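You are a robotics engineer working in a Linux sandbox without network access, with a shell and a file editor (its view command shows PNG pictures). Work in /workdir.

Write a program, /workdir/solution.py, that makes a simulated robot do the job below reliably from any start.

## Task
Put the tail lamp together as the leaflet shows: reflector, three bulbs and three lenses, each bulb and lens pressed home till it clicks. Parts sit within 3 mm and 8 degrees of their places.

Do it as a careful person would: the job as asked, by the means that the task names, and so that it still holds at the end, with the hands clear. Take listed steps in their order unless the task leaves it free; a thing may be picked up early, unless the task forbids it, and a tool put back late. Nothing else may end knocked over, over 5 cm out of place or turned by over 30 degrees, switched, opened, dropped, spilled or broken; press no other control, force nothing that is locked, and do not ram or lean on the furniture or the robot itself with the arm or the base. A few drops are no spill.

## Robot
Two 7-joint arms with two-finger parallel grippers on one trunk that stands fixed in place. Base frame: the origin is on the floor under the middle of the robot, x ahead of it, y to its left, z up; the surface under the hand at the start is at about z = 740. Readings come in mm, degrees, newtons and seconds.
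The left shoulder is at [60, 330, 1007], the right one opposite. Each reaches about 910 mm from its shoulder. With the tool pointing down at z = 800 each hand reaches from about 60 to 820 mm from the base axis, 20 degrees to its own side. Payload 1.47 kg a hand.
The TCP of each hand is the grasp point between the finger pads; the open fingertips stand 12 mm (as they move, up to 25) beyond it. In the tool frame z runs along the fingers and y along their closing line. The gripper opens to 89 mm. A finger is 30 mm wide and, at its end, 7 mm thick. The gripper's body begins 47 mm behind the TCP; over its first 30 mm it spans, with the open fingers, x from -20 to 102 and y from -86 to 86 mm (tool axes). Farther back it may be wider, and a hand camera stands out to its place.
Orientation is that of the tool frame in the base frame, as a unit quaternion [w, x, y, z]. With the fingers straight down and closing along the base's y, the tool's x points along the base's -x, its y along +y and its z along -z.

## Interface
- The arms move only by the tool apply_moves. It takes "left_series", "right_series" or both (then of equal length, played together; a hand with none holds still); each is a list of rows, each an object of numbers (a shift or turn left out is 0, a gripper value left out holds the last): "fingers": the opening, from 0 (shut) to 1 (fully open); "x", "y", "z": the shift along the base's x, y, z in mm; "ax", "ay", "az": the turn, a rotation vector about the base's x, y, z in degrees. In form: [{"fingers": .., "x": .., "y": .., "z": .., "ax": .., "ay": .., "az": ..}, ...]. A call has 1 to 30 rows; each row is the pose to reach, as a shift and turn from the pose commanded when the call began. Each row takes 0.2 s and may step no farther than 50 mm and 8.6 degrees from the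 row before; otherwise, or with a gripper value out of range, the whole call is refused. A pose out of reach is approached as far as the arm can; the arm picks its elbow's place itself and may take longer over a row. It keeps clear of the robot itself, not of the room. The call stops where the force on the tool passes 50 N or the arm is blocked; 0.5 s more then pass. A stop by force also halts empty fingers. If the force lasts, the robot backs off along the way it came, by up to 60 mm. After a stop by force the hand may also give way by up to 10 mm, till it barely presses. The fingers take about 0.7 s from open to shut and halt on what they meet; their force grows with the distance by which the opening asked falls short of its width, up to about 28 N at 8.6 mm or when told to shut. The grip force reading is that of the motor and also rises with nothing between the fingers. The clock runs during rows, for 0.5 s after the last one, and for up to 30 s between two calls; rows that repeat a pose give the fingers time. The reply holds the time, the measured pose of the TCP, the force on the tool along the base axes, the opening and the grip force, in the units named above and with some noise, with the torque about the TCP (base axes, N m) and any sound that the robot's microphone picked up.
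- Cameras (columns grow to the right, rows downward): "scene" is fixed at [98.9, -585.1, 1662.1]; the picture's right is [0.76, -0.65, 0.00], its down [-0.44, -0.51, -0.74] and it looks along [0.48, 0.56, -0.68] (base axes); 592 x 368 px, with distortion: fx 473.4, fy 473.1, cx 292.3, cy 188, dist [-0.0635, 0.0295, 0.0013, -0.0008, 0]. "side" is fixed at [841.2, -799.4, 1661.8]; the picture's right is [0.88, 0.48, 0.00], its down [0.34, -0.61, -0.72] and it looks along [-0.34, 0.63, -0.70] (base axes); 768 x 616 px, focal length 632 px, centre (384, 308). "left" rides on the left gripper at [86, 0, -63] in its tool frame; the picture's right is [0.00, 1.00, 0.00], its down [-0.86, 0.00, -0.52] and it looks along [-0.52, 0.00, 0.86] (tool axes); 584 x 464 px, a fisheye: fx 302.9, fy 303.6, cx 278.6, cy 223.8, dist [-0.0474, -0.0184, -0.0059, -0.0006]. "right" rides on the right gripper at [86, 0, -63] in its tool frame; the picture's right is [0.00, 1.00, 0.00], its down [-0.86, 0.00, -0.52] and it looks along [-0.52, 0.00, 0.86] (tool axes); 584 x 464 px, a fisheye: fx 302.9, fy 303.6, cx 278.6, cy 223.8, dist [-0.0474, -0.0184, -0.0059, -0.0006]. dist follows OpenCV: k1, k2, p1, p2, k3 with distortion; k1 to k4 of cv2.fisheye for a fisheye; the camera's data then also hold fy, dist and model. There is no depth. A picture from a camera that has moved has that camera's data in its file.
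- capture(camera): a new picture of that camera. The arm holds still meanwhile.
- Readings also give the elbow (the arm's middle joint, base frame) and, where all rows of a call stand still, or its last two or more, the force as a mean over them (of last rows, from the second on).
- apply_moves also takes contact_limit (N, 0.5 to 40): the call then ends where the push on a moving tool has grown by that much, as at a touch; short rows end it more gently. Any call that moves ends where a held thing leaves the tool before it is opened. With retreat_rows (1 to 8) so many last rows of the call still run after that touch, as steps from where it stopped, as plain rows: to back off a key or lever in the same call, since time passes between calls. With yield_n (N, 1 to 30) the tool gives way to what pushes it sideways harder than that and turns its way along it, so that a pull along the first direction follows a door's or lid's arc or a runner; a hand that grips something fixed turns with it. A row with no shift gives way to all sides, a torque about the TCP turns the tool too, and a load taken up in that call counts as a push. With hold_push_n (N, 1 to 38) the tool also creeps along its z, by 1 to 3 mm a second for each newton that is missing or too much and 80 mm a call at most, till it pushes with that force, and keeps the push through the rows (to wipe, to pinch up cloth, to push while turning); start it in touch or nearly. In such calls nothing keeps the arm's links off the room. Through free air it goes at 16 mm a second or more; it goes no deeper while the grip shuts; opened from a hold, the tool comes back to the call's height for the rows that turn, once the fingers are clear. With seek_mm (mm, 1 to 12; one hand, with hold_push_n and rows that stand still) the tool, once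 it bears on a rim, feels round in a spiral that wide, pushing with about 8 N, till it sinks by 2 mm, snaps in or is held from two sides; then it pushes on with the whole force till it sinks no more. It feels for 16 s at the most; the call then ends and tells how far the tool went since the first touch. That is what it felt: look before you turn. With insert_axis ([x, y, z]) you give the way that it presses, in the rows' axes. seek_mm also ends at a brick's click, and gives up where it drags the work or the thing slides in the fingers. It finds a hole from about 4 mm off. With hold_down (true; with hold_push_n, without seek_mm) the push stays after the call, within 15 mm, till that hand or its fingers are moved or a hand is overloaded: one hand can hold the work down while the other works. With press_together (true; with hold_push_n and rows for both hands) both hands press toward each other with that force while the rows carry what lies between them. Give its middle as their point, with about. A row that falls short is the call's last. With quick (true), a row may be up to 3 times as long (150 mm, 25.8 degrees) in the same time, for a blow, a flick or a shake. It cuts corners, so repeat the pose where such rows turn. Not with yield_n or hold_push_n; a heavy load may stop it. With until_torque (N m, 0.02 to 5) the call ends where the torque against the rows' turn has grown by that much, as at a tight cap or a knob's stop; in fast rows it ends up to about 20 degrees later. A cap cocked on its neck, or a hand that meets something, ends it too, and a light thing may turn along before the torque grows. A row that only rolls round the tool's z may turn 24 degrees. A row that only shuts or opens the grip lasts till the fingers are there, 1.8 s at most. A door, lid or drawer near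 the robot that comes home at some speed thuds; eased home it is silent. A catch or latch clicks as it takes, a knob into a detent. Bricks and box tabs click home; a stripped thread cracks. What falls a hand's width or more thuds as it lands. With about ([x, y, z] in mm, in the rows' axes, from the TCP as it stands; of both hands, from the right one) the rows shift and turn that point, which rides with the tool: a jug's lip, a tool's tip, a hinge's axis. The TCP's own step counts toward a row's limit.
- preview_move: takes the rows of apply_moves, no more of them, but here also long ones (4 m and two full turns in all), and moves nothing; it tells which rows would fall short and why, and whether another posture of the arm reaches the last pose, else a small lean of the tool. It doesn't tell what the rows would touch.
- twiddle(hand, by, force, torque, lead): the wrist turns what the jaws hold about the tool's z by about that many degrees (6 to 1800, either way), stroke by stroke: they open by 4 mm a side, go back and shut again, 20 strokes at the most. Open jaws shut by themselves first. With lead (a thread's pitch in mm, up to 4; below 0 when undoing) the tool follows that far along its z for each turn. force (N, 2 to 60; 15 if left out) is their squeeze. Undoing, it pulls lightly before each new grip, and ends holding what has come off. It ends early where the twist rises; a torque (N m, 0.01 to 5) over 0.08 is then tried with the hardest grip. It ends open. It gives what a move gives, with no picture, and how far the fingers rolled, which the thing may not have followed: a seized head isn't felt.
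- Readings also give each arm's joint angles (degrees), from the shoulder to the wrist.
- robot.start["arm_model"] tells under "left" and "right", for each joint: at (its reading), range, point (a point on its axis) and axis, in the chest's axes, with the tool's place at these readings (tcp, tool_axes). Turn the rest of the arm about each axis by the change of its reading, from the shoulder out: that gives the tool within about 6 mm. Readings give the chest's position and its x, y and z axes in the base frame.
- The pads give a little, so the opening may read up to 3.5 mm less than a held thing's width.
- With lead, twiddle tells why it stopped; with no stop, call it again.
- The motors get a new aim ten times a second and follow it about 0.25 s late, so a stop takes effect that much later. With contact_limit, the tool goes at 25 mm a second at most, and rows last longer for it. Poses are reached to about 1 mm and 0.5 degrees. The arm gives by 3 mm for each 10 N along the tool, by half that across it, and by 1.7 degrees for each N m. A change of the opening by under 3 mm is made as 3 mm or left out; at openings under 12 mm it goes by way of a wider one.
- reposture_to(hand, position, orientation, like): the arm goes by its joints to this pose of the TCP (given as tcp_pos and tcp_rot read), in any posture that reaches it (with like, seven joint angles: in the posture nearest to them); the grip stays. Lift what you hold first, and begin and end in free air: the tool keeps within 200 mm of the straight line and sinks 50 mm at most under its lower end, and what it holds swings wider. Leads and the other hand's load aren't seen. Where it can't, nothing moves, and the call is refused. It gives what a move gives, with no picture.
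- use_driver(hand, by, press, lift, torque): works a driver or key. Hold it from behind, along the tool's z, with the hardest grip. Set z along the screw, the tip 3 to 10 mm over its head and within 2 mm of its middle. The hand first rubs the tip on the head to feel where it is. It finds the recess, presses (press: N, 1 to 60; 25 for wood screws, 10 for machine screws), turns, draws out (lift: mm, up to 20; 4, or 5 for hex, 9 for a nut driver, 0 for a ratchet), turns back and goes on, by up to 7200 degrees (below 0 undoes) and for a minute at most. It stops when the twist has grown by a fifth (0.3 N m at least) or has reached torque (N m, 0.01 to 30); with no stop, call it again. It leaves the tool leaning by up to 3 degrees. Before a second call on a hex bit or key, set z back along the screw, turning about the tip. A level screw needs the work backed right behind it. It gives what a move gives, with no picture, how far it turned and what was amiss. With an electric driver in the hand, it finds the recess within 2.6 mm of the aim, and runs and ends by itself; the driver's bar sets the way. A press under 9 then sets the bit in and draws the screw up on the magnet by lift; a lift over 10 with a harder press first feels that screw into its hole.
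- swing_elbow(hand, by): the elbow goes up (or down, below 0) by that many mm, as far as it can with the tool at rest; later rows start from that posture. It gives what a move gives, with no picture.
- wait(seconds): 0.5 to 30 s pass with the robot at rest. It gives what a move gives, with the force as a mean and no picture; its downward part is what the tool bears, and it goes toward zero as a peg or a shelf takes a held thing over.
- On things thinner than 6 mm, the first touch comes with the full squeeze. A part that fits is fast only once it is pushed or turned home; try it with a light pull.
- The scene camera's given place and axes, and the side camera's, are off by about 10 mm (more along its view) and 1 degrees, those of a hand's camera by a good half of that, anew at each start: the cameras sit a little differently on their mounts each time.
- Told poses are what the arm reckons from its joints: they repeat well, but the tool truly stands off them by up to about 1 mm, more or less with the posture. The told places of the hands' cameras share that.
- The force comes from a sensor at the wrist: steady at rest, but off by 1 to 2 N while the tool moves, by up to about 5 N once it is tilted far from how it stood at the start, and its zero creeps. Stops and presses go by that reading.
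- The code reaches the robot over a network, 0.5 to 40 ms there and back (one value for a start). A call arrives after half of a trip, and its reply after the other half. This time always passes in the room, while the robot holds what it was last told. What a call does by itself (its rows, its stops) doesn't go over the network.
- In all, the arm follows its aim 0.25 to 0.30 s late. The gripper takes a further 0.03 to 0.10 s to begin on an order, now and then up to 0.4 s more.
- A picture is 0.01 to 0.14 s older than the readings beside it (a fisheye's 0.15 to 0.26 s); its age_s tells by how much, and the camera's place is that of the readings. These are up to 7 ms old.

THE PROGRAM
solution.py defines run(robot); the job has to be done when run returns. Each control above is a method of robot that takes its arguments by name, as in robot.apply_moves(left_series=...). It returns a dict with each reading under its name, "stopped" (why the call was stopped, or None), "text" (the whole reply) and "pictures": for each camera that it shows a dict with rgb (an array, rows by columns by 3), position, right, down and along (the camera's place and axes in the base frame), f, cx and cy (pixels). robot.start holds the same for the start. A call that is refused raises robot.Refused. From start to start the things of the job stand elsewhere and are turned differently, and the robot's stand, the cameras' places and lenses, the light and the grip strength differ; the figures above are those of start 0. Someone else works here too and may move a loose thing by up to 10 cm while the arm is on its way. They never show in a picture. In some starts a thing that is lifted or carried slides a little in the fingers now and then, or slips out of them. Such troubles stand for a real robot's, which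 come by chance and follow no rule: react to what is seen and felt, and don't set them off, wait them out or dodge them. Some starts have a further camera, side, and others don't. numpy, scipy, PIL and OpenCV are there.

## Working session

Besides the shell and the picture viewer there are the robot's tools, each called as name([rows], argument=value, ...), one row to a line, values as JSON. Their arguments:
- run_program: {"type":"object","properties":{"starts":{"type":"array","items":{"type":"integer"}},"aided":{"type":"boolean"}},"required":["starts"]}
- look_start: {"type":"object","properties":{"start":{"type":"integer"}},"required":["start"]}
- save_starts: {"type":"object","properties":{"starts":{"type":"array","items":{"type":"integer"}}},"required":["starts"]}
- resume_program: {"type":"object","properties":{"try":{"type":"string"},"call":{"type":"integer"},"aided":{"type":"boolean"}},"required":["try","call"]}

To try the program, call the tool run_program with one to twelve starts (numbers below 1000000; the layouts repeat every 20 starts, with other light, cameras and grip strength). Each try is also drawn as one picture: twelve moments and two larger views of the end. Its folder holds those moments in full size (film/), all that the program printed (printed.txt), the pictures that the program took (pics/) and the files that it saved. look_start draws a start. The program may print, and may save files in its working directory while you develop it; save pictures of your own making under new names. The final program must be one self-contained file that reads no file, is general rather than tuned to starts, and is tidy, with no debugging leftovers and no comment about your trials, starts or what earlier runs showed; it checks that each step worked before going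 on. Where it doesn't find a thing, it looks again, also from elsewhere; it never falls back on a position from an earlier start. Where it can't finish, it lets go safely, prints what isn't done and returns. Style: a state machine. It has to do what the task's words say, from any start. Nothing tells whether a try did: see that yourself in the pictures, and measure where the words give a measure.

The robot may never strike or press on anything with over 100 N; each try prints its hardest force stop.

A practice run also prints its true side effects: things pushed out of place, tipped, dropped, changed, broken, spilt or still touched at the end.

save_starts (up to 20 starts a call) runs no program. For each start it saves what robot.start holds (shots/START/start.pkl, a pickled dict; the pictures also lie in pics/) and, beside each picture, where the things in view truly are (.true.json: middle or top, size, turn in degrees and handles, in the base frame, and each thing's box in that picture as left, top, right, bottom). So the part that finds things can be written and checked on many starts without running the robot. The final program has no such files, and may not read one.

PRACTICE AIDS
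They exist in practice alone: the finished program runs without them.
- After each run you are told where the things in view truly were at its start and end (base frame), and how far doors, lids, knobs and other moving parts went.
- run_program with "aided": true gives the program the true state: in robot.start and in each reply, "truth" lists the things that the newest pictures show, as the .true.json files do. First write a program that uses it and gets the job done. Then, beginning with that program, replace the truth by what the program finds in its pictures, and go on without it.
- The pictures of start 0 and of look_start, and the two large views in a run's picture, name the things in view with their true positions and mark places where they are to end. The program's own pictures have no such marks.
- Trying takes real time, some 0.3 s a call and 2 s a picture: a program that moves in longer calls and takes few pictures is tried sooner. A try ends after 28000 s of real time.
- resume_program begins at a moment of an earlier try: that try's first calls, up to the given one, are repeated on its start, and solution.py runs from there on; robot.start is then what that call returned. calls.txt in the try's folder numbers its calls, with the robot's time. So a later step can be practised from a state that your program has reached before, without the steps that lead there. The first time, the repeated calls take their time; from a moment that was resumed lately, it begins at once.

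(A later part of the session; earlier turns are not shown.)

```bash
cd /workdir && cat src/a_geometry.py src/b_view.py src/c_lamp.py
```

```text
"""Put the tail lamp together: reflector, stop bulb, indicator bulbs, tail lens, indicator lenses.

Lengths are mm, angles degrees, forces N. A tool pose is [x, y, z, yaw, pitch]: at yaw 0 and
pitch 0 the fingers point down with the hand camera on the robot's side; a positive pitch leans
the fingers away from the camera, so the pads always stay upright. A bench pose is
[x, y, z, heading]: the lamp's middle at table height, its x axis across the lamp and away from
the robot. Heights in the models count from the table, or from a part's own foot.
"""
import itertools
from dataclasses import dataclass, replace
from functools import cached_property

import cv2
import numpy as np
from scipy.ndimage import gaussian_filter1d
from scipy.optimize import least_squares
from scipy.spatial.transform import Rotation

UP = np.array([0.0, 0.0, 1.0])
TABLE_Z = 740.0


# ---------------------------------------------------------------- geometry

def wrap(angle, period=360.0):
    return (angle + period / 2) % period - period / 2


def unit(v):
    return v / (np.linalg.norm(v, axis=-1, keepdims=True) + 1e-12)


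def dot(a, b):
    return (a * b).sum(-1)


def bearing(v):
    return np.degrees(np.arctan2(v[..., 1], v[..., 0]))


def triangle_angle(a, b, opposite):
    return np.degrees(np.arccos(np.clip((a * a + b * b - opposite ** 2) / (2 * a * b), -1, 1)))


def level(angle):
    """Horizontal unit vectors at these bearings."""
    a = np.radians(angle)
    return np.stack([np.cos(a), np.sin(a), np.zeros_like(a)], -1)


def frame(yaw, lean=0.0):
    """Rotations that lean z about y (its lower end toward x) and then turn about the vertical."""
    yaw, lean = np.broadcast_arrays(np.asarray(yaw, float), np.asarray(lean, float))
    c, s = np.cos(np.radians(lean))[..., None], np.sin(np.radians(lean))[..., None]
    ahead = level(yaw)
    return np.stack([c * ahead + s * UP, level(yaw + 90), c * UP - s * ahead], -1)


def tool_axes(pose):
    return frame(pose[..., 3], pose[..., 4]) * [-1, 1, -1]


def from_tool(pose, points):
    """Points given in the tool frame, in the base frame: one set for each pose."""
    return points @ np.swapaxes(tool_axes(pose), -1, -2) + pose[..., None, :3]


def from_bench(bench, points):
    return points @ np.swapaxes(frame(bench[..., 3]), -1, -2) + bench[..., None, :3]


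def to_bench(bench, points):
    return (points - bench[:3]) @ frame(bench[3])


def grid(*axes):
    return np.array(list(itertools.product(*axes)), float)


def ring(centre, radius, count):
    """Points of a level circle, anticlockwise, and their tangents."""
    angles = np.arange(count) * 360.0 / count
    return np.add(centre, radius * level(angles)), level(angles + 90)


def rectangle(centre, size, counts, span):
    """Points on the sides of a level rectangle, anticlockwise, and their tangents."""
    points, tangents = [], []
    for side in range(4):
        out, along = level(90.0 * side), level(90.0 * side + 90)
        count = counts[side % 2]
        for t in np.linspace(-span, span, count) if count > 1 else [0.0]:
            points.append(np.add(centre, (out * size[side % 2] + along * t * size[1 - side % 2]) / 2))
            tangents.append(along)
    return np.array(points), np.array(tangents)


@dataclass
class Block:
    """An upright obstacle: a rectangle of these half sizes, grown by a radius, up to a top."""
    centre: np.ndarray
    top: float
    half: tuple = (0.0, 0.0)
    radius: float = 0.0
    yaw: float = 0.0

    def distance(self, points):
        local = np.abs((points[..., :2] - self.centre[:2]) @ frame(self.yaw)[:2, :2]) - self.half
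        outside = np.linalg.norm(np.maximum(local, 0), axis=-1) + np.minimum(local.max(-1), 0)
        return np.maximum(outside - self.radius, points[..., 2] - self.top)


@dataclass
class Slope:
    """A sheet that leans back from a foot line, with everything behind it."""
    foot: np.ndarray
    yaw: float
    half_width: float
    steepness: float = 60.0

    def distance(self, points):
        local = (points - self.foot) @ frame(self.yaw, self.steepness)
        return np.maximum(local[..., 2], np.abs(local[..., 1]) - self.half_width)


def distance_to(obstacles, points):
    result = np.full(points.shape[:-1], 1e3)
    for obstacle in obstacles:
        result = np.minimum(result, obstacle.distance(points))
    return result


def in_sight(eye, points, obstacles):
    """Whether the lines from the points to the eye pass all obstacles."""
    steps = np.arange(3.0, 170.0, 6.0)[:, None]
    line = eye - points
    reach = np.minimum(steps, np.linalg.norm(line, axis=-1)[..., None, None])
    return distance_to(obstacles, points[..., None, :] + reach * unit(line)[..., None, :]).min(-1) > 0


# ---------------------------------------------------------------- the hand's shape

CAMERA_AT = np.array([86.0, 0.0, -63.0])
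CAMERA_AXES = Rotation.from_matrix(np.array([[0, 1, 0], [-.855, 0, -.518], [-.518, 0, .855]]).T).as_matrix()
FULL_OPENING = 89.0
PAD_HALF_WIDTH = 15.0


def tip_reach(opening):
    """How far the fingertips stand beyond the TCP; the linkage swings them forward as they shut."""
    return np.interp(opening, [0, 15, 30, 44, 54, 70, 89], [23.8, 24.8, 24.4, 23.4, 21.8, 18.3, 12.1])


def finger_shape(opening, side):
    """Surface points, in the tool frame, of a finger's pad and of its linkage."""
    gap, tip = opening / 2, tip_reach(opening)
    knuckle = np.array([59 + 0.32 * opening, -36 - 0.33 * opening])
    root = np.array([gap + 15, tip - 42])
    pad = np.vstack([grid(np.linspace(-15, 15, 5), [gap, gap + 7], [tip]),
                     grid(np.linspace(-15, 15, 3), [gap, gap + 13], tip - np.array([9, 20, 31, 42]))])
    link = [[x, *(root + t * (knuckle - root))] for x in (-14, 0, 14) for t in np.linspace(0, 1, 5)]
    link += [[x, gap * 0.4, -47] for x in (-14, 14)] + [[x, gap, tip - 42] for x in (-14, 14)]
    return pad * [1, side, 1], np.array(link) * [1, side, 1]


PALM = grid([-26, 0, 26], np.linspace(-53, 53, 9), [-47])
HAND_BODY = np.vstack([
    PALM, grid([-58], [-20, 0, 20], [-80, -120]), grid([-40, 40], [-50, 0, 50], [-110, -170]),
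    ring([0, 0, -247], 90, 8)[0],
    [[x, y, z] for x, z in ((58, -100), (76, -75), (95, -63), (103, -74), (110, -85)) for y in (-15, 0, 15)]])


def hand_pieces(opening):
    """The pads, and the rest of the hand."""
    pads, links = zip(finger_shape(opening, 1), finger_shape(opening, -1))
    return np.vstack(pads), np.vstack([HAND_BODY, *links])


def hand_shape(opening):
    return np.vstack(hand_pieces(opening))
# ---------------------------------------------------------------- pictures

TABLE_SPOTS = grid(np.arange(-170, 130, 7), np.arange(-320, 400, 7), [0])


class View:
    """A hand camera's picture with the tool pose that it was taken from.

    The mount (shift and turn of the camera in its own axes) is the hand's and is shared, so
    that every picture gains from a better calibration.
    """

    def __init__(self, picture, position, axes, opening, mount, bench=None):
        self.position, self.axes, self.opening, self.mount, self.bench = position, axes, opening, mount, bench
        self.focal = np.array([picture["f"], picture.get("fy", picture["f"])])
        self.centre = np.array([picture["cx"], picture["cy"]])
        self.bend = np.append(np.asarray(picture["dist"], float)[3::-1], 1.0)
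        self.rgb = picture["rgb"]
        self.open = self.unhidden()

    @property
    def eye(self):
        return self.position + self.axes @ (CAMERA_AT + CAMERA_AXES @ self.mount[:3])

    @property
    def camera_axes(self):
        return self.axes @ CAMERA_AXES @ Rotation.from_rotvec(self.mount[3:], degrees=True).as_matrix()

    def project(self, points):
        local = (points - self.eye) @ self.camera_axes
        off_axis = np.hypot(local[..., 0], local[..., 1]) + 1e-9
        angle = np.minimum(np.arctan2(off_axis, local[..., 2]), 1.4)
        scale = angle * np.polyval(self.bend, angle ** 2) / off_axis
        return local[..., :2] * scale[..., None] * self.focal + self.centre

    def rays(self, pixels):
        plane = (pixels - self.centre) / self.focal
        angle = bent = np.linalg.norm(plane, axis=-1, keepdims=True)
        for _ in range(8):
            angle = bent / np.polyval(self.bend, angle ** 2)
        return np.concatenate([unit(plane) * np.sin(angle), np.cos(angle)], -1) @ self.camera_axes.T

    def unhidden(self):
        """The pixels inside the lens circle that the hand itself doesn't cover."""
        rows, columns = np.indices(self.rgb.shape[:2])
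        radius = np.hypot(columns - self.centre[0], rows - self.centre[1])
        mask = (radius < 0.965 * self.focal[0]).astype(np.uint8)
        palm = np.vstack([PALM, PALM * [1, 1.6, 1] - [0, 0, 30]])
        for shape in (palm, *finger_shape(self.opening, 1), *finger_shape(self.opening, -1)):
            corners = self.project(shape @ self.axes.T + self.position).round().astype(np.int32)
            cv2.fillConvexPoly(mask, cv2.convexHull(corners), 0)
        margin = 7 if self.mount.any() else 25
        return cv2.erode(mask, np.ones((margin, margin), np.uint8), borderValue=0)

    def sees(self, points):
        return sample(self.open, self.project(points), cv2.INTER_NEAREST) > 0

    @cached_property
    def colours(self):
        """Red, green and blue as multiples of the table's grey."""
        rgb = self.rgb.astype(np.float32)
        pale = rgb[self.open > 0]
        if self.bench is not None:
            table = from_bench(self.bench, TABLE_SPOTS)
            table = sample(rgb, self.project(table))[self.sees(table)]
            table = table[table.max(1) < 1.8 * table.min(1)]
            pale = table if len(table) > 100 else pale
        return rgb / np.maximum(np.median(pale, 0), 10)

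    def contrast(self, first, second):
        a, b = self.colours[..., first], self.colours[..., second]
        return (a - b) / (a + b + 0.25)

    def brightness(self):
        return np.log(self.colours.mean(2) + 0.12)

    def warmth(self):
        """Red against blue: 0 for grey, 0.12 for paper, 0.2 for wood, more for amber and red."""
        return self.contrast(0, 2)

    def amber(self):
        return np.minimum(self.warmth(), 1.4 * self.contrast(1, 2))

    def red(self):
        return self.contrast(0, 1) - 0.5 * np.abs(self.contrast(1, 2))

    def white(self):
        return self.brightness() - 3 * np.abs(self.warmth())

    def wood(self):
        return 0.2 - np.minimum(np.abs(self.warmth() - 0.2), 0.25)

    def glint(self):
        """Thin bright lines, such as a polished rim."""
        brightness = self.brightness()
        return np.clip(brightness - cv2.GaussianBlur(brightness, (0, 0), 2.5), 0, 0.12)


def sample(image, pixels, how=cv2.INTER_LINEAR):
    flat = pixels.reshape(-1, 2).astype(np.float32)
    padded = np.pad(flat, ((0, -len(flat) % 256), (0, 0))).reshape(-1, 256, 2)
    values = cv2.remap(image, padded, None, how)
    return values.reshape(-1, *image.shape[2:])[:len(flat)].reshape(pixels.shape[:-1] + image.shape[2:])


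def peaks(score, window, count):
    """Row and column of the highest local maxima."""
    score = score.astype(np.float32)
    found = np.argwhere((score >= cv2.dilate(score, np.ones((window, window), np.uint8))) & (score > 0))
    return found[np.argsort(-score[tuple(found.T)])[:count]]


def find_edges(image, pixels, normals, reach, sign):
    """The steepest step along each normal: its offset in pixels and its slope.

    The sign is 1 where the image must fall along the normal, -1 where it must rise, 0 for any change.
    """
    offsets = np.arange(-reach - 2, reach + 2.01, 0.25)
    line = pixels[:, None] + offsets[:, None] * normals[:, None]
    aside = 0.7 * normals[:, None, ::-1] * [1, -1]
    profile = sum(sample(image, line + k * aside, cv2.INTER_CUBIC) for k in (-1, 0, 1)) / 3
    slope = 4 * gaussian_filter1d(profile, 2.5, axis=1, order=1)
    slope = (-sign * slope if sign else np.linalg.norm(np.atleast_3d(slope), axis=2))[:, 7:-7]
    offsets = offsets[8:-8]
    before, here, after = slope[:, :-2], slope[:, 1:-1], slope[:, 2:]
    crest = here * (here >= before) * (here >= after)
    best = np.arange(len(pixels)), np.argmax(crest * (1 - 0.35 * (offsets / reach) ** 2), 1)
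    shift = (before[best] - after[best]) / (2 * (before[best] - 2 * here[best] + after[best]) - 1e-9)
    return offsets[best[1]] + 0.25 * np.clip(shift, -1, 1), crest[best]


# ---------------------------------------------------------------- the lamp's base

SOCKET_Y = (-100.0, 0.0, 100.0)
SOCKET_TOP, DECK_TOP, SEAT_TOP, BOARD_TOP = 56.0, 46.0, 40.0, 18.0
BOARD_SIZE = (84.0, 270.0)


def lamp_patches():
    """Points on the base with the brightness and warmth expected there."""
    cream = np.vstack([grid([-r, r], [y - 2.5, y + 2.5], [SOCKET_TOP]) for y, r in zip(SOCKET_Y, (4, 6, 4))]
                      + [grid([-4, 4], [-6, 6], [SOCKET_TOP])])
    silver = np.vstack([ring([0, y, 44.4], 15, 8)[0] for y in SOCKET_Y[::2]])
    black = np.vstack([grid([-18, 0, 18], [-34, -24, 24, 34], [DECK_TOP]), grid([0], [-68, -58, -48, 48, 58, 68], [36])]
                      + [ring([0, y, SEAT_TOP], 25.5, 8)[0] for y in SOCKET_Y[::2]])
    wood = np.vstack([grid([-36, 36], np.linspace(-112, 112, 9), [BOARD_TOP]), grid([-24, 24], [-58, 58], [BOARD_TOP]),
                      grid([-20, 20], [-130, 130], [BOARD_TOP])])
    table = np.vstack([grid([-58, 58], np.linspace(-120, 120, 7), [0]), grid([-25, 25], [-152, 152], [0])])
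    groups = ((cream, 1.0, 0.3), (silver, 0.7, 0.0), (black, -0.6, 0.0), (wood, -0.2, 1.0), (table, 0.2, 0.0))
    return np.vstack([g[0] for g in groups]), np.vstack([np.tile(g[1:], (len(g[0]), 1)) for g in groups])


def lamp_edges():
    """Edges of the base: points, tangents, the channel that shows them, its sign and least slope."""
    tops = [ring([0, y, SOCKET_TOP], r, 24) for y, r in zip(SOCKET_Y, (7.9, 10.9, 7.9))]
    slots = [rectangle([0, y, SOCKET_TOP], (3.8, length), (count, 1), 0.6)
             for y, length, count in zip(SOCKET_Y, (10, 16.5, 10), (4, 7, 4))]
    discs = [ring([0, y, 44.4], 21.4, 16) for y in SOCKET_Y[::2]]
    board = [rectangle([0, 0, BOARD_TOP], BOARD_SIZE, (14, 4), 0.9)]
    groups = ((tops, 0, 1, 0.06), (slots, 0, -1, 0.08), (discs, 0, 1, 0.06), (board, 1, 1, 0.025))
    return [(*map(np.vstack, zip(*shapes)), *rest) for shapes, *rest in groups]


LAMP_PATCHES, LAMP_EDGES = lamp_patches(), lamp_edges()


def lamp_blocks(bench):
    """The table and the base as obstacles."""
    shapes = [(0, 0, (3000, 3000), 0), (0, BOARD_TOP, np.divide(BOARD_SIZE, 2), 0), (0, DECK_TOP, (24, 40), 0),
              (0, SEAT_TOP, (7, 100), 0), (0, SOCKET_TOP - 0.5, (0, 0), 11)]
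    shapes += [(y, top, (0, 0), radius) for y in SOCKET_Y[::2] for top, radius in ((DECK_TOP, 28), (SOCKET_TOP - 0.5, 8))]
    return [Block(from_bench(bench, np.array([[0, y, 0]]))[0], bench[2] + top, half, radius, bench[3])
            for y, top, half, radius in shapes]


def work_bounds(bench):
    """What lies beyond the place of work isn't looked at, so the hands don't work there."""
    shapes = [(300, side * y, top, (550, 300)) for side in (1, -1) for y, top in ((730, 110), (790, 600))]
    return [Block(from_bench(bench, np.array([[x, y, 0]]))[0], bench[2] + top, half, 0, bench[3])
            for x, y, top, half in shapes + [(650, 0, 600, (300, 900))]]


def lamp_likeness(view, benches, exposed=True):
    """How well the picture correlates with the lamp's base at each of these bench poses."""
    points, expected = LAMP_PATCHES
    pixels = view.project(from_bench(benches, points))
    image = cv2.GaussianBlur(np.dstack([view.brightness(), view.warmth()]), (0, 0), 0.8)
    plain = view.open * cv2.erode((image[..., 1] < 0.36).astype(np.uint8), np.ones((3, 3), np.uint8))
    weight = (sample(plain, pixels, cv2.INTER_NEAREST) * exposed)[..., None].astype(np.float32)
    count = weight.sum(1, keepdims=True) + 1e-6
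    a, b = (weight * (v - (weight * v).sum(1, keepdims=True) / count) for v in (sample(image, pixels), expected))
    correlation = (a * b).sum(1) / np.sqrt(((a * a).sum(1) + 0.02) * ((b * b).sum(1) + 0.5))
    return correlation.mean(1) * np.minimum(1, count[:, 0, 0] / (0.55 * len(points)))


def align_lamp(view, bench, reach):
    """The best bench pose within reach of the given one, and its likeness."""
    exposed = in_sight(view.eye, from_bench(bench, LAMP_PATCHES[0]) + UP, lamp_blocks(bench))
    for step, count in ((3.0, round(reach / 3)), (1.0, 3), (0.4, 2)):
        shifts = np.arange(-count, count + 1) * step
        poses = bench + grid(shifts, shifts, [0], np.arange(-2, 3) * step * 0.7)
        likeness = lamp_likeness(view, poses, exposed)
        bench = poses[likeness.argmax()]
    return bench, likeness.max()


def spot_lamp(view):
    """Search a whole picture for the base, starting from bright spots that may be sockets."""
    cell = 3.0
    offsets = np.arange(-540, 540, cell)
    points = grid(offsets, offsets, [0]).reshape(len(offsets), -1, 3) + [*view.eye[:2], TABLE_Z + SOCKET_TOP]
    plan = sample(view.brightness(), view.project(points))
    contrast = cv2.GaussianBlur(plan, (0, 0), 4 / cell) - cv2.GaussianBlur(plan, (0, 0), 16 / cell)
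    spots = points[tuple(peaks(contrast * view.sees(points), 7, 70).T)]
    headings = np.arange(0, 180, 3.0)
    poses = np.array([[*(spot - y * level(h + 90))[:2], TABLE_Z, h]
                      for spot in spots for y in SOCKET_Y for h in headings]).reshape(-1, 4)
    if not len(poses):
        return None, 0.0
    best = poses[np.argsort(-lamp_likeness(view, poses))[:8]]
    bench, likeness = max((align_lamp(view, pose, 15) for pose in best), key=lambda found: found[1])
    bench[3] = bearing(bench) + wrap(bench[3] - bearing(bench), 180)
    return bench, likeness


def calibrate(views, bench, mount):
    """Fit the bench pose and the camera's mount (changed in place) to pictures of the base.

    Returns the bench pose and the share of the sockets' edges that lie where the fit puts them.
    """
    anchors = np.vstack([grid([0], SOCKET_Y, [SOCKET_TOP]), grid([-35, 35], [-100, 100], [BOARD_TOP])])
    aligned = [(view, *align_lamp(view, bench, 24)) for view in views]
    marks = [(view, view.project(from_bench(pose, anchors))) for view, pose, likeness in aligned if likeness > 0.55]
    if len(marks) < 3:
        return bench, 0.0

    def solve(misses, scale, bench):
        def residuals(x):
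            mount[:] = x[4:]
            return np.concatenate([*misses(x[:4]), scale * x[4:] / [5, 5, 5, 1, 1, 1], [scale * (x[2] - TABLE_Z) / 2]])
        x = least_squares(residuals, np.r_[bench, mount], loss="cauchy", f_scale=scale, x_scale=1.0).x
        mount[:] = x[4:]
        return x[:4]

    bench = solve(lambda b: [(v.project(from_bench(b, anchors)) - seen).ravel() for v, seen in marks], 2.0, bench)
    for reach in (4.0, 2.5, 1.5):
        found, hits = [], []
        for view, _ in marks:
            view.open = view.unhidden()
            channels, rows = (view.brightness(), view.warmth()), []
            for index, (points, tangents, channel, sign, least) in enumerate(LAMP_EDGES):
                world = from_bench(bench, points)
                pixels = view.project(world)
                normals = unit(view.project(from_bench(bench, points + 0.1 * tangents)) - pixels)[:, ::-1] * [-1, 1]
                offset, slope = find_edges(channels[channel], pixels, normals, reach, sign)
                seen = view.sees(world)
                rows.append(np.c_[points, pixels + offset[:, None] * normals, normals][seen & (slope > least)])
                if index < 2:
                    hits.extend(((slope > least) & (np.abs(offset) < 1))[seen])
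            found.append((view, np.vstack(rows)))
        bench = solve(lambda b: [((v.project(from_bench(b, r[:, :3])) - r[:, 3:5]) * r[:, 5:]).sum(1)
                                 for v, r in found], 0.4, bench)
    return bench, np.mean(hits)
```

```bash
cd /workdir && cat src/d_parts.py src/e_blade.py
```

```text
# ---------------------------------------------------------------- the loose things

@dataclass(eq=False)
class Kind:
    """A sort of thing: a rectangle of these half sizes, grown by a radius that changes with height."""
    name: str
    profile: tuple          # (height, radius) from the foot up
    stain: object           # the View method in whose image it stands out
    depth: float            # by about how much
    half: tuple = (0.0, 0.0)
    grip: float = 0.0       # height of the pads' lowest corner above the foot
    entry: float = 0.0      # height of the foot where it comes to its guide on the lamp
    home: float = 0.0       # height of the foot when it is home
    push: float = 0.0       # the hardest push that it is given; none if it only rests in its place
    blade: float = 0.0      # length of a bulb's blade

    def __post_init__(self):
        self.height, self.radius = np.max(self.profile, 0)
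        self.waist = [height for height, radius in self.profile if radius == self.radius]
        self.width = 2 * (self.half[1] + self.radius)
        self.boxy = self.half[0] > 0
        self.sure = 0.4 if self.width > 45 else 0.56
        self.keyed = self.boxy or self.blade > 0
        outlines = [rectangle([0, 0, height], 2 * np.add(self.half, radius), (5, 7), 1)[0] if self.boxy
                    else ring([0, 0, height], radius, 32)[0] for height, radius in self.profile]
        self.surface = np.vstack(outlines)


REFLECTOR = Kind("reflector", ((0, 13), (8, 18.5), (16, 22)), View.brightness, 0.3, grip=5, entry=56, home=46)
STOP_BULB = Kind("stop bulb", ((9, 7.8), (12.5, 9.6), (16, 10), (28.5, 10), (31.2, 9.5), (33.5, 8.1), (35.4, 5.9), (37, 1.5)),
                 View.white, 0.4, grip=17, entry=56, home=47, push=24, blade=15)
INDICATOR_BULB = Kind("indicator bulb", ((9, 5.6), (12.3, 7.1), (16, 7.4), (25, 7.4), (27, 7), (28.7, 5.9), (30, 4.3), (31, 1.2)),
                      View.amber, 0.3, grip=12, entry=56, home=47, push=24, blade=9)
TAIL_LENS = Kind("tail lens", ((0, 0), (50, 0)), View.red, 0.45, (43, 27), grip=18, entry=44.5, home=40, push=36)
INDICATOR_LENS = Kind("indicator lens", ((0, 25), (42, 25), (48, 19), (50, 3)),
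                      View.amber, 0.6, grip=18, entry=45.5, home=40, push=32)
HOLDER = Kind("bulb holder", ((0, 0), (16, 0)), View.wood, 0.2, (85, 25))
LEAFLET_HALF_WIDTH = 210.0


@dataclass(eq=False)
class Part:
    """A thing of a kind: the middle of its underside and its axes, x along a box or a blade.

    The yaw of a bulb that lies on its side is the way that its blade points.
    """
    kind: Kind
    foot: np.ndarray
    axes: np.ndarray

    @property
    def yaw(self):
        return bearing(self.axes[:, 1]) - 90

    @property
    def lying(self):
        return self.axes[2, 2] < 0.7

    @property
    def middle(self):
        return self.foot + self.axes[:, 2] * self.kind.height / 2

    def place(self, points):
        return points @ self.axes.T + self.foot

    def surface(self):
        return self.place(np.vstack([self.kind.surface, np.zeros(3)]))

    def block(self):
        kind = self.kind
        half = (kind.height / 2 - kind.radius + 1, 0) if self.lying else kind.half
        return Block(self.middle, self.surface()[:, 2].max(), half, kind.radius, self.yaw)

    def seen_from(self, position, axes):
        return Part(self.kind, (self.foot - position) @ axes, axes.T @ self.axes)

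    def carried_by(self, position, axes):
        return Part(self.kind, axes @ self.foot + position, axes @ self.axes)

    def on(self, bench):
        """A part given in the bench's frame, in the base frame."""
        return self.carried_by(bench[:3], frame(bench[3]))

    def shifted(self, motion):
        """Moved by a shift and by a turn about its middle."""
        axes = Rotation.from_rotvec(motion[3:], degrees=True).as_matrix() @ self.axes
        return Part(self.kind, self.middle + motion[:3] - axes[:, 2] * self.kind.height / 2, axes)

    def turned(self, angle):
        return self.shifted(np.r_[0, 0, 0, angle * UP])

    def all_round(self, step):
        return [self.turned(angle) for angle in range(0, 360, step)]

    def resting_at(self, height):
        return Part(self.kind, self.foot + (height - self.surface()[:, 2].min()) * UP, self.axes)

    def table_motions(self):
        """The shifts and turns by which it can move on the table, as far as they show."""
        return np.diag([20.0, 20, 0, 0, 0, 20])[[0, 1, 5] if self.kind.boxy or self.lying else [0, 1]]


def lying_bulb(kind, point, yaw):
    """A bulb on its side, with the middle of its glass over a point of the table."""
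    axes = frame(yaw, 90)
    return Part(kind, point + kind.radius * UP - axes[:, 2] * (kind.profile[0][0] + kind.height) / 2, axes)


def regrasp(poses, part, goal):
    """The tool poses at which a part, held from these poses, has come to a goal."""
    axes = goal.axes @ part.axes.T @ tool_axes(poses)
    yaws = poses[..., 3] + wrap(bearing(axes[..., 1]) - 90 - poses[..., 3])
    result = np.stack([0 * yaws] * 3 + [yaws, np.degrees(np.arctan2(-axes[..., 2, 0], -axes[..., 2, 2]))], -1)
    foot = (part.foot - poses[..., None, :3]) @ tool_axes(poses)
    result[..., :3] = goal.foot - from_tool(result, foot)[..., 0, :]
    return result


def outline(view, part, count):
    """Points all round a part's outline in a picture, their pixels and the outward normals there."""
    surface = part.place(part.kind.surface)
    pixels = view.project(surface)
    hull = cv2.convexHull(pixels.astype(np.float32), returnPoints=False)[:, 0]
    hull = np.append(hull, hull[0])
    run = np.r_[0, np.cumsum(np.linalg.norm(np.diff(pixels[hull], axis=0), axis=1))]
    steps = (np.arange(count) + np.array([[0.3], [0.5], [0.7]])) * run[-1] / count
    before, points, after = np.stack([np.interp(steps, run, axis) for axis in surface[hull].T], -1)
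    normals = unit(view.project(after) - view.project(before))[:, ::-1] * [1, -1]
    return points, view.project(points), normals


def edges_round(view, part, obstacles, reach, shaded):
    """The edges near a part's outline: its points, pixels and normals, their offsets, which are in view, which are found."""
    kind = part.kind
    points, pixels, normals = outline(view, part, 64)
    if kind is REFLECTOR or shaded and kind is STOP_BULB:
        offset, slope = find_edges(view.brightness(), pixels, normals, reach, 0)
    else:
        offset, slope = find_edges(kind.stain(view), pixels, normals, reach, 1)
    nearer, change = find_edges(view.colours, pixels + offset[:, None] * normals, normals, 1.5, 0)
    seen = view.sees(points) & in_sight(view.eye, points + 0.5 * UP, obstacles)
    return points, pixels, normals, offset + nearer * (change > 0), seen, seen & (slope > min(0.03, kind.depth / 10))


def fit_outline(views, part, obstacles, motions, reaches=(7, 4, 2.5, 2), shaded=False):
    """Move a part by these motions (rows, scaled to what is likely) till it fits the pictures' edges.

    Returns the part and the share of its visible outline that lies on an edge.
    """
    total, share = np.zeros(len(motions)), 0.0
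    for reach in reaches:
        slopes, misses, hits = [np.zeros((0, len(motions)))], [[]], [[]]
        for view in views:
            points, pixels, normals, offset, seen, found = edges_round(view, part, obstacles, reach, shaded)
            own = (points - part.foot) @ part.axes
            moved = [dot(view.project(part.shifted(0.01 * m).place(own)) - pixels, normals) * 100 for m in motions]
            slopes.append(np.transpose(moved)[found])
            misses.append(offset[found])
            hits.append((found & (np.abs(offset) < 1.5))[seen])
        slopes, misses, hits = map(np.concatenate, (slopes, misses, hits))
        share = hits.sum() / max(len(hits), 16)
        step, scale = np.zeros(len(motions)), reach / 2
        for _ in range(6):
            weights = 0.5 / (1 + ((misses - slopes @ step) / scale) ** 2)
            step = np.linalg.solve(slopes.T * weights @ slopes + np.eye(len(step)), slopes.T * weights @ misses - total)
            scale = max(0.6 * scale, 0.5)
        total += step
        part = part.shifted(step @ motions)
    return part, share


def fit_slide(view, part):
    """A held part fitted to a picture after it may have slid down in the fingers, and how well it fits."""
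    sinking = np.array([[0, 0, 6.0, 0, 0, 0]])
    fits = [fit_outline([view], part.shifted(-slide * sinking[0] / 6), [], sinking, (5, 3, 2), True) for slide in range(0, 16, 3)]
    return max(fits, key=lambda fit: fit[1] - 0.01 * abs(fit[0].foot[2] - part.foot[2]))


def fullness(views, part):
    """How strongly a part's inside has the colour of its kind; about 1 if it is there."""
    values = []
    for view in views:
        points, pixels, normals = outline(view, part, 32)
        inner = pixels.mean(0) + (pixels - pixels.mean(0)) * np.array([0.3, 0.7])[:, None, None]
        image, seen = part.kind.stain(view), sample(view.open, inner, cv2.INTER_NEAREST) > 0
        if seen.any():
            around = np.percentile(sample(image, pixels + 4 * normals), 30)
            values.append(np.percentile(sample(image, inner)[seen], 65) - around)
    return np.median(values) / part.kind.depth if values else 0.0


def is_missing(view, part, obstacles):
    """Whether a picture shows the whole place of a part from close by, but not its colour."""
    points = part.surface()[::5]
    shown = view.sees(points) & in_sight(view.eye, points + 2 * UP, obstacles)
    return np.linalg.norm(part.middle - view.eye) < 300 and shown.mean() > 0.7 and fullness([view], part) < 0.2


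CELL = 2.0
PLAN_X, PLAN_Y = np.arange(-220, 320, CELL), np.arange(-440, 440, CELL)


def plan_points(bench, height):
    return from_bench(bench, np.stack(np.broadcast_arrays(PLAN_X[:, None], PLAN_Y, height), -1))


def plan_image(views, points, stain):
    """The pictures laid on a level plane and merged; those from nearer count more."""
    total, weights = np.zeros((2, *points.shape[:2]), np.float32)
    for view in views:
        pixels = view.project(points)
        weight = sample(view.open, pixels, cv2.INTER_NEAREST) * (200 / np.linalg.norm(points - view.eye, axis=-1)) ** 4
        total += weight * sample(stain(view), pixels)
        weights += weight
    return total / (weights + 0.02)


def matches(plan, half, radius, yaws, hollow=False):
    """How much a shape, or only its rim, stands out of a plan: the best score and its yaw in each cell."""
    span = np.arange(-1, 1.001, 1 / np.ceil((np.hypot(*half) + radius + 12) / CELL))
    offsets = grid(span, span).reshape(len(span), -1, 2) * CELL * (len(span) // 2)
    scores = []
    for yaw in yaws:
        outside = Block(np.zeros(3), 1e3, half, radius, yaw).distance(np.dstack([offsets, 0 * offsets[..., 0]]))
        inner = (outside < 0.5) & (outside > (-2.5 if hollow else -1e3))
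        outer = (outside > 3) & (outside < 11)
        scores.append(cv2.filter2D(plan, -1, (inner / inner.sum() - outer / outer.sum()).astype(np.float32)))
    return np.max(scores, 0), np.asarray(yaws)[np.argmax(scores, 0)]


def find_leaflet(views, bench):
    """The leaflet that leans behind the lamp, from the line where its paper meets the table."""
    points = plan_points(bench, 0.0)
    steps = [np.gradient(cv2.GaussianBlur(plan_image(views, points, stain), (0, 0), 1), axis=0) / size
             for stain, size in ((View.brightness, 0.05), (View.warmth, 0.008))]
    edge = np.clip(np.minimum(*steps), 0, 1) * (PLAN_X > 70)[:, None]
    score, yaws = matches(edge, (1.5, LEAFLET_HALF_WIDTH), 0, np.arange(-36, 37, 1.0))
    best = np.unravel_index(score.argmax(), score.shape)
    return [Slope(points[best], bench[3] + yaws[best], LEAFLET_HALF_WIDTH + 10)] if score[best] > 0.25 else []


def best_views(views, part, obstacles, count):
    middle = part.middle[None]
    views = [view for view in views if view.sees(middle)[0] and in_sight(view.eye, middle, obstacles)[0]]
    return sorted(views, key=lambda view: np.linalg.norm(view.eye - middle))[:count]


def confirm(views, part, obstacles):
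    """A part fitted to the pictures, with a mark of how sure it is that it is there."""
    views = best_views(views, part, obstacles, 6)
    part, share = fit_outline(views, part, obstacles, part.table_motions())
    return part, share * (1 if part.kind is REFLECTOR else np.clip(fullness(views, part) / 0.6, 0, 1))


def likely_places(views, bench, kind, heights, half, count, obstacles):
    """Points of the free table, and yaws, where a kind's colour shows in this shape at all these heights."""
    hollow = kind is REFLECTOR
    stain = View.glint if hollow else lambda view: np.clip(kind.stain(view), 0, 1.5 * kind.depth)
    plan = np.min([plan_image(views, plan_points(bench, height), stain) for height in heights], 0)
    points = plan_points(bench, 0.0)
    room = distance_to(obstacles[1:], points + 8 * UP)
    size = int((kind.width + 16) / CELL) | 1
    plan = cv2.morphologyEx(plan, cv2.MORPH_TOPHAT, np.ones((size, size), np.uint8)) * (room > 0)
    score, yaws = matches(plan, half, kind.radius, np.arange(0, 180, 7.5 if half[0] else 180), hollow)
    cells = peaks(score * (room > min(kind.width / 2 - 4, 7)), 9, count)
    return [(points[cell], bench[3] + yaws[cell]) for cell in map(tuple, cells)]


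def find_parts(views, bench, kind, count, obstacles):
    """Up to so many things of a kind on the free table; a bulb may have fallen over."""
    guesses = [Part(kind, point, frame(yaw))
               for point, yaw in likely_places(views, bench, kind, kind.waist, kind.half, count + 3, obstacles)]
    if kind.blade:
        places = likely_places(views, bench, kind, [kind.radius], (4, 0), count + 2, obstacles)
        guesses += [lying_bulb(kind, point, yaw + turn) for point, yaw in places for turn in range(0, 360, 45)]
    found = [confirm(views, guess, obstacles) for guess in guesses]
    NOTE_FOUND(found)
    parts = []
    for part, mark in sorted(((part, mark - 0.12 * part.lying) for part, mark in found), key=lambda entry: -entry[1]):
        taken = obstacles[1:] + [other.block() for other in parts]
        room = distance_to(taken, np.r_[part.middle[:2], bench[2] + 8])
        if mark > kind.sure and room > min(kind.width / 2 - 3, 6):
            parts.append(part)
    return parts[:count]
# ---------------------------------------------------------------- a bulb's blade

BLADE_THICKNESS, WIRE_PLACE, WIRE_WIDTH = 3.0, 0.28, 0.6
BLADE_YAWS = np.arange(0, 180, 1.0)
BLUR, GRAIN = 0.75, 0.15


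def blade_faces(eye, rays, bulb):
    """Which of these rays meet the blade's broad face, its narrow face, and a wire."""
    half = np.array([bulb.kind.blade / 2, BLADE_THICKNESS / 2, 6])
    eye, rays = (eye - bulb.foot) @ bulb.axes - [0, 0, 6], rays @ bulb.axes + 1e-9
    near, far = (-np.sign(rays) * half - eye) / rays, (np.sign(rays) * half - eye) / rays
    hit = near.max(-1) < far.min(-1)
    broad = hit & (near.argmax(-1) == 1)
    along = eye[0] + near[..., 1] * rays[..., 0]
    wire = broad & (np.abs(np.abs(along) - WIRE_PLACE * bulb.kind.blade) < WIRE_WIDTH / 2)
    return np.dstack([broad, hit & ~broad, wire]).astype(np.float32)


def blade_evidence(view, bulb):
    """For each turn of the blade about the bulb's axis, how much of the picture there its faces explain."""
    toward = view.eye - bulb.foot
    aside = level(bearing(toward) + 90)
    across = np.array([aside, unit(np.cross(toward, aside))])
    reach = np.vstack([ring([0, 0, height], bulb.kind.blade / 2 + 3.5, 24)[0] for height in (-1, 6)]) @ bulb.axes.T @ across.T
    low, high = reach.min(0), reach.max(0)
    window = np.dstack(np.meshgrid(*(np.arange(a, b, GRAIN) for a, b in zip(low, high))))
    plane = bulb.foot + window @ across
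    glass = np.zeros(view.open.shape, np.uint8)
    cv2.fillConvexPoly(glass, outline(view, bulb, 48)[1].round().astype(np.int32), 1)
    if bulb.lying:
        glass[view.warmth() > 0.13] = 1
    free = sample(view.open * (1 - cv2.dilate(glass, np.ones((7, 7), np.uint8))), view.project(plane), cv2.INTER_NEAREST) > 0
    free[1::2] = free[:, 1::2] = False
    if free.sum() < 300:
        return 0 * BLADE_YAWS
    shifts = grid(*[np.arange(-1, 1.01, 0.25)] * 2) @ across
    seen = sample(view.brightness(), view.project(plane[free][:, None] + shifts), cv2.INTER_CUBIC)
    u, w = window[free].T / (high - low).max() * 2
    ground = np.linalg.qr(np.transpose([u ** i * w ** j for i in range(5) for j in range(5 - i)]))[0]
    seen -= ground @ (ground.T @ seen)
    blur = BLUR * np.linalg.norm(toward) / view.focal[0] / GRAIN
    rise = window[free] @ across @ bulb.axes[:, 2] / 10
    shares = []
    for yaw in BLADE_YAWS:
        faces = blade_faces(view.eye, plane - view.eye, Part(bulb.kind, bulb.foot, bulb.axes @ frame(yaw)))
        faces = cv2.GaussianBlur(faces, (0, 0), blur)[free]
        faces = np.c_[faces, faces[:, :2] * rise[:, None]]
        faces -= ground @ (ground.T @ faces)
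        overlap = faces.T @ seen
        explained = (overlap * np.linalg.solve(faces.T @ faces + 0.1 * np.eye(5), overlap)).sum(0)
        shares.append(np.max(explained / (seen ** 2).sum(0)))
    return -np.log(1 - np.array(shares))


def fit_standing(views, bulb, obstacles):
    """A standing bulb fitted to close pictures, with the turn of its blade."""
    bulb = fit_outline(views, bulb, obstacles, bulb.table_motions(), shaded=True)[0]
    return bulb.turned(BLADE_YAWS[np.argmax(sum(blade_evidence(view, bulb) for view in views))])


def fit_fallen(views, bulb, obstacles):
    """A lying bulb fitted to close pictures, with its slight tilt, and the way round that shows a blade."""
    point = bulb.place((bulb.kind.profile[0][0] + bulb.kind.height) / 2 * UP) - bulb.kind.radius * UP
    fits = []
    for yaw in (bulb.yaw, bulb.yaw + 180):
        guess = lying_bulb(bulb.kind, point, yaw)
        motions = np.vstack([guess.table_motions(), np.r_[0.5 * UP, 0, 0, 0], np.r_[0, 0, 0, 3 * guess.axes[:, 1]]])
        fitted, share = fit_outline(views, guess, obstacles, motions, (7, 4, 2.5, 2, 2), True)
        evidence = np.max(sum(blade_evidence(view, fitted) for view in views)) / len(views)
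        NOTE('fallen', fitted.middle, round(fitted.yaw), np.degrees(np.arccos(fitted.axes[2, 2])), share, evidence)
        fits.append((evidence + 2 * share, fitted))
    return max(fits, key=lambda fit: fit[0])[1]
```

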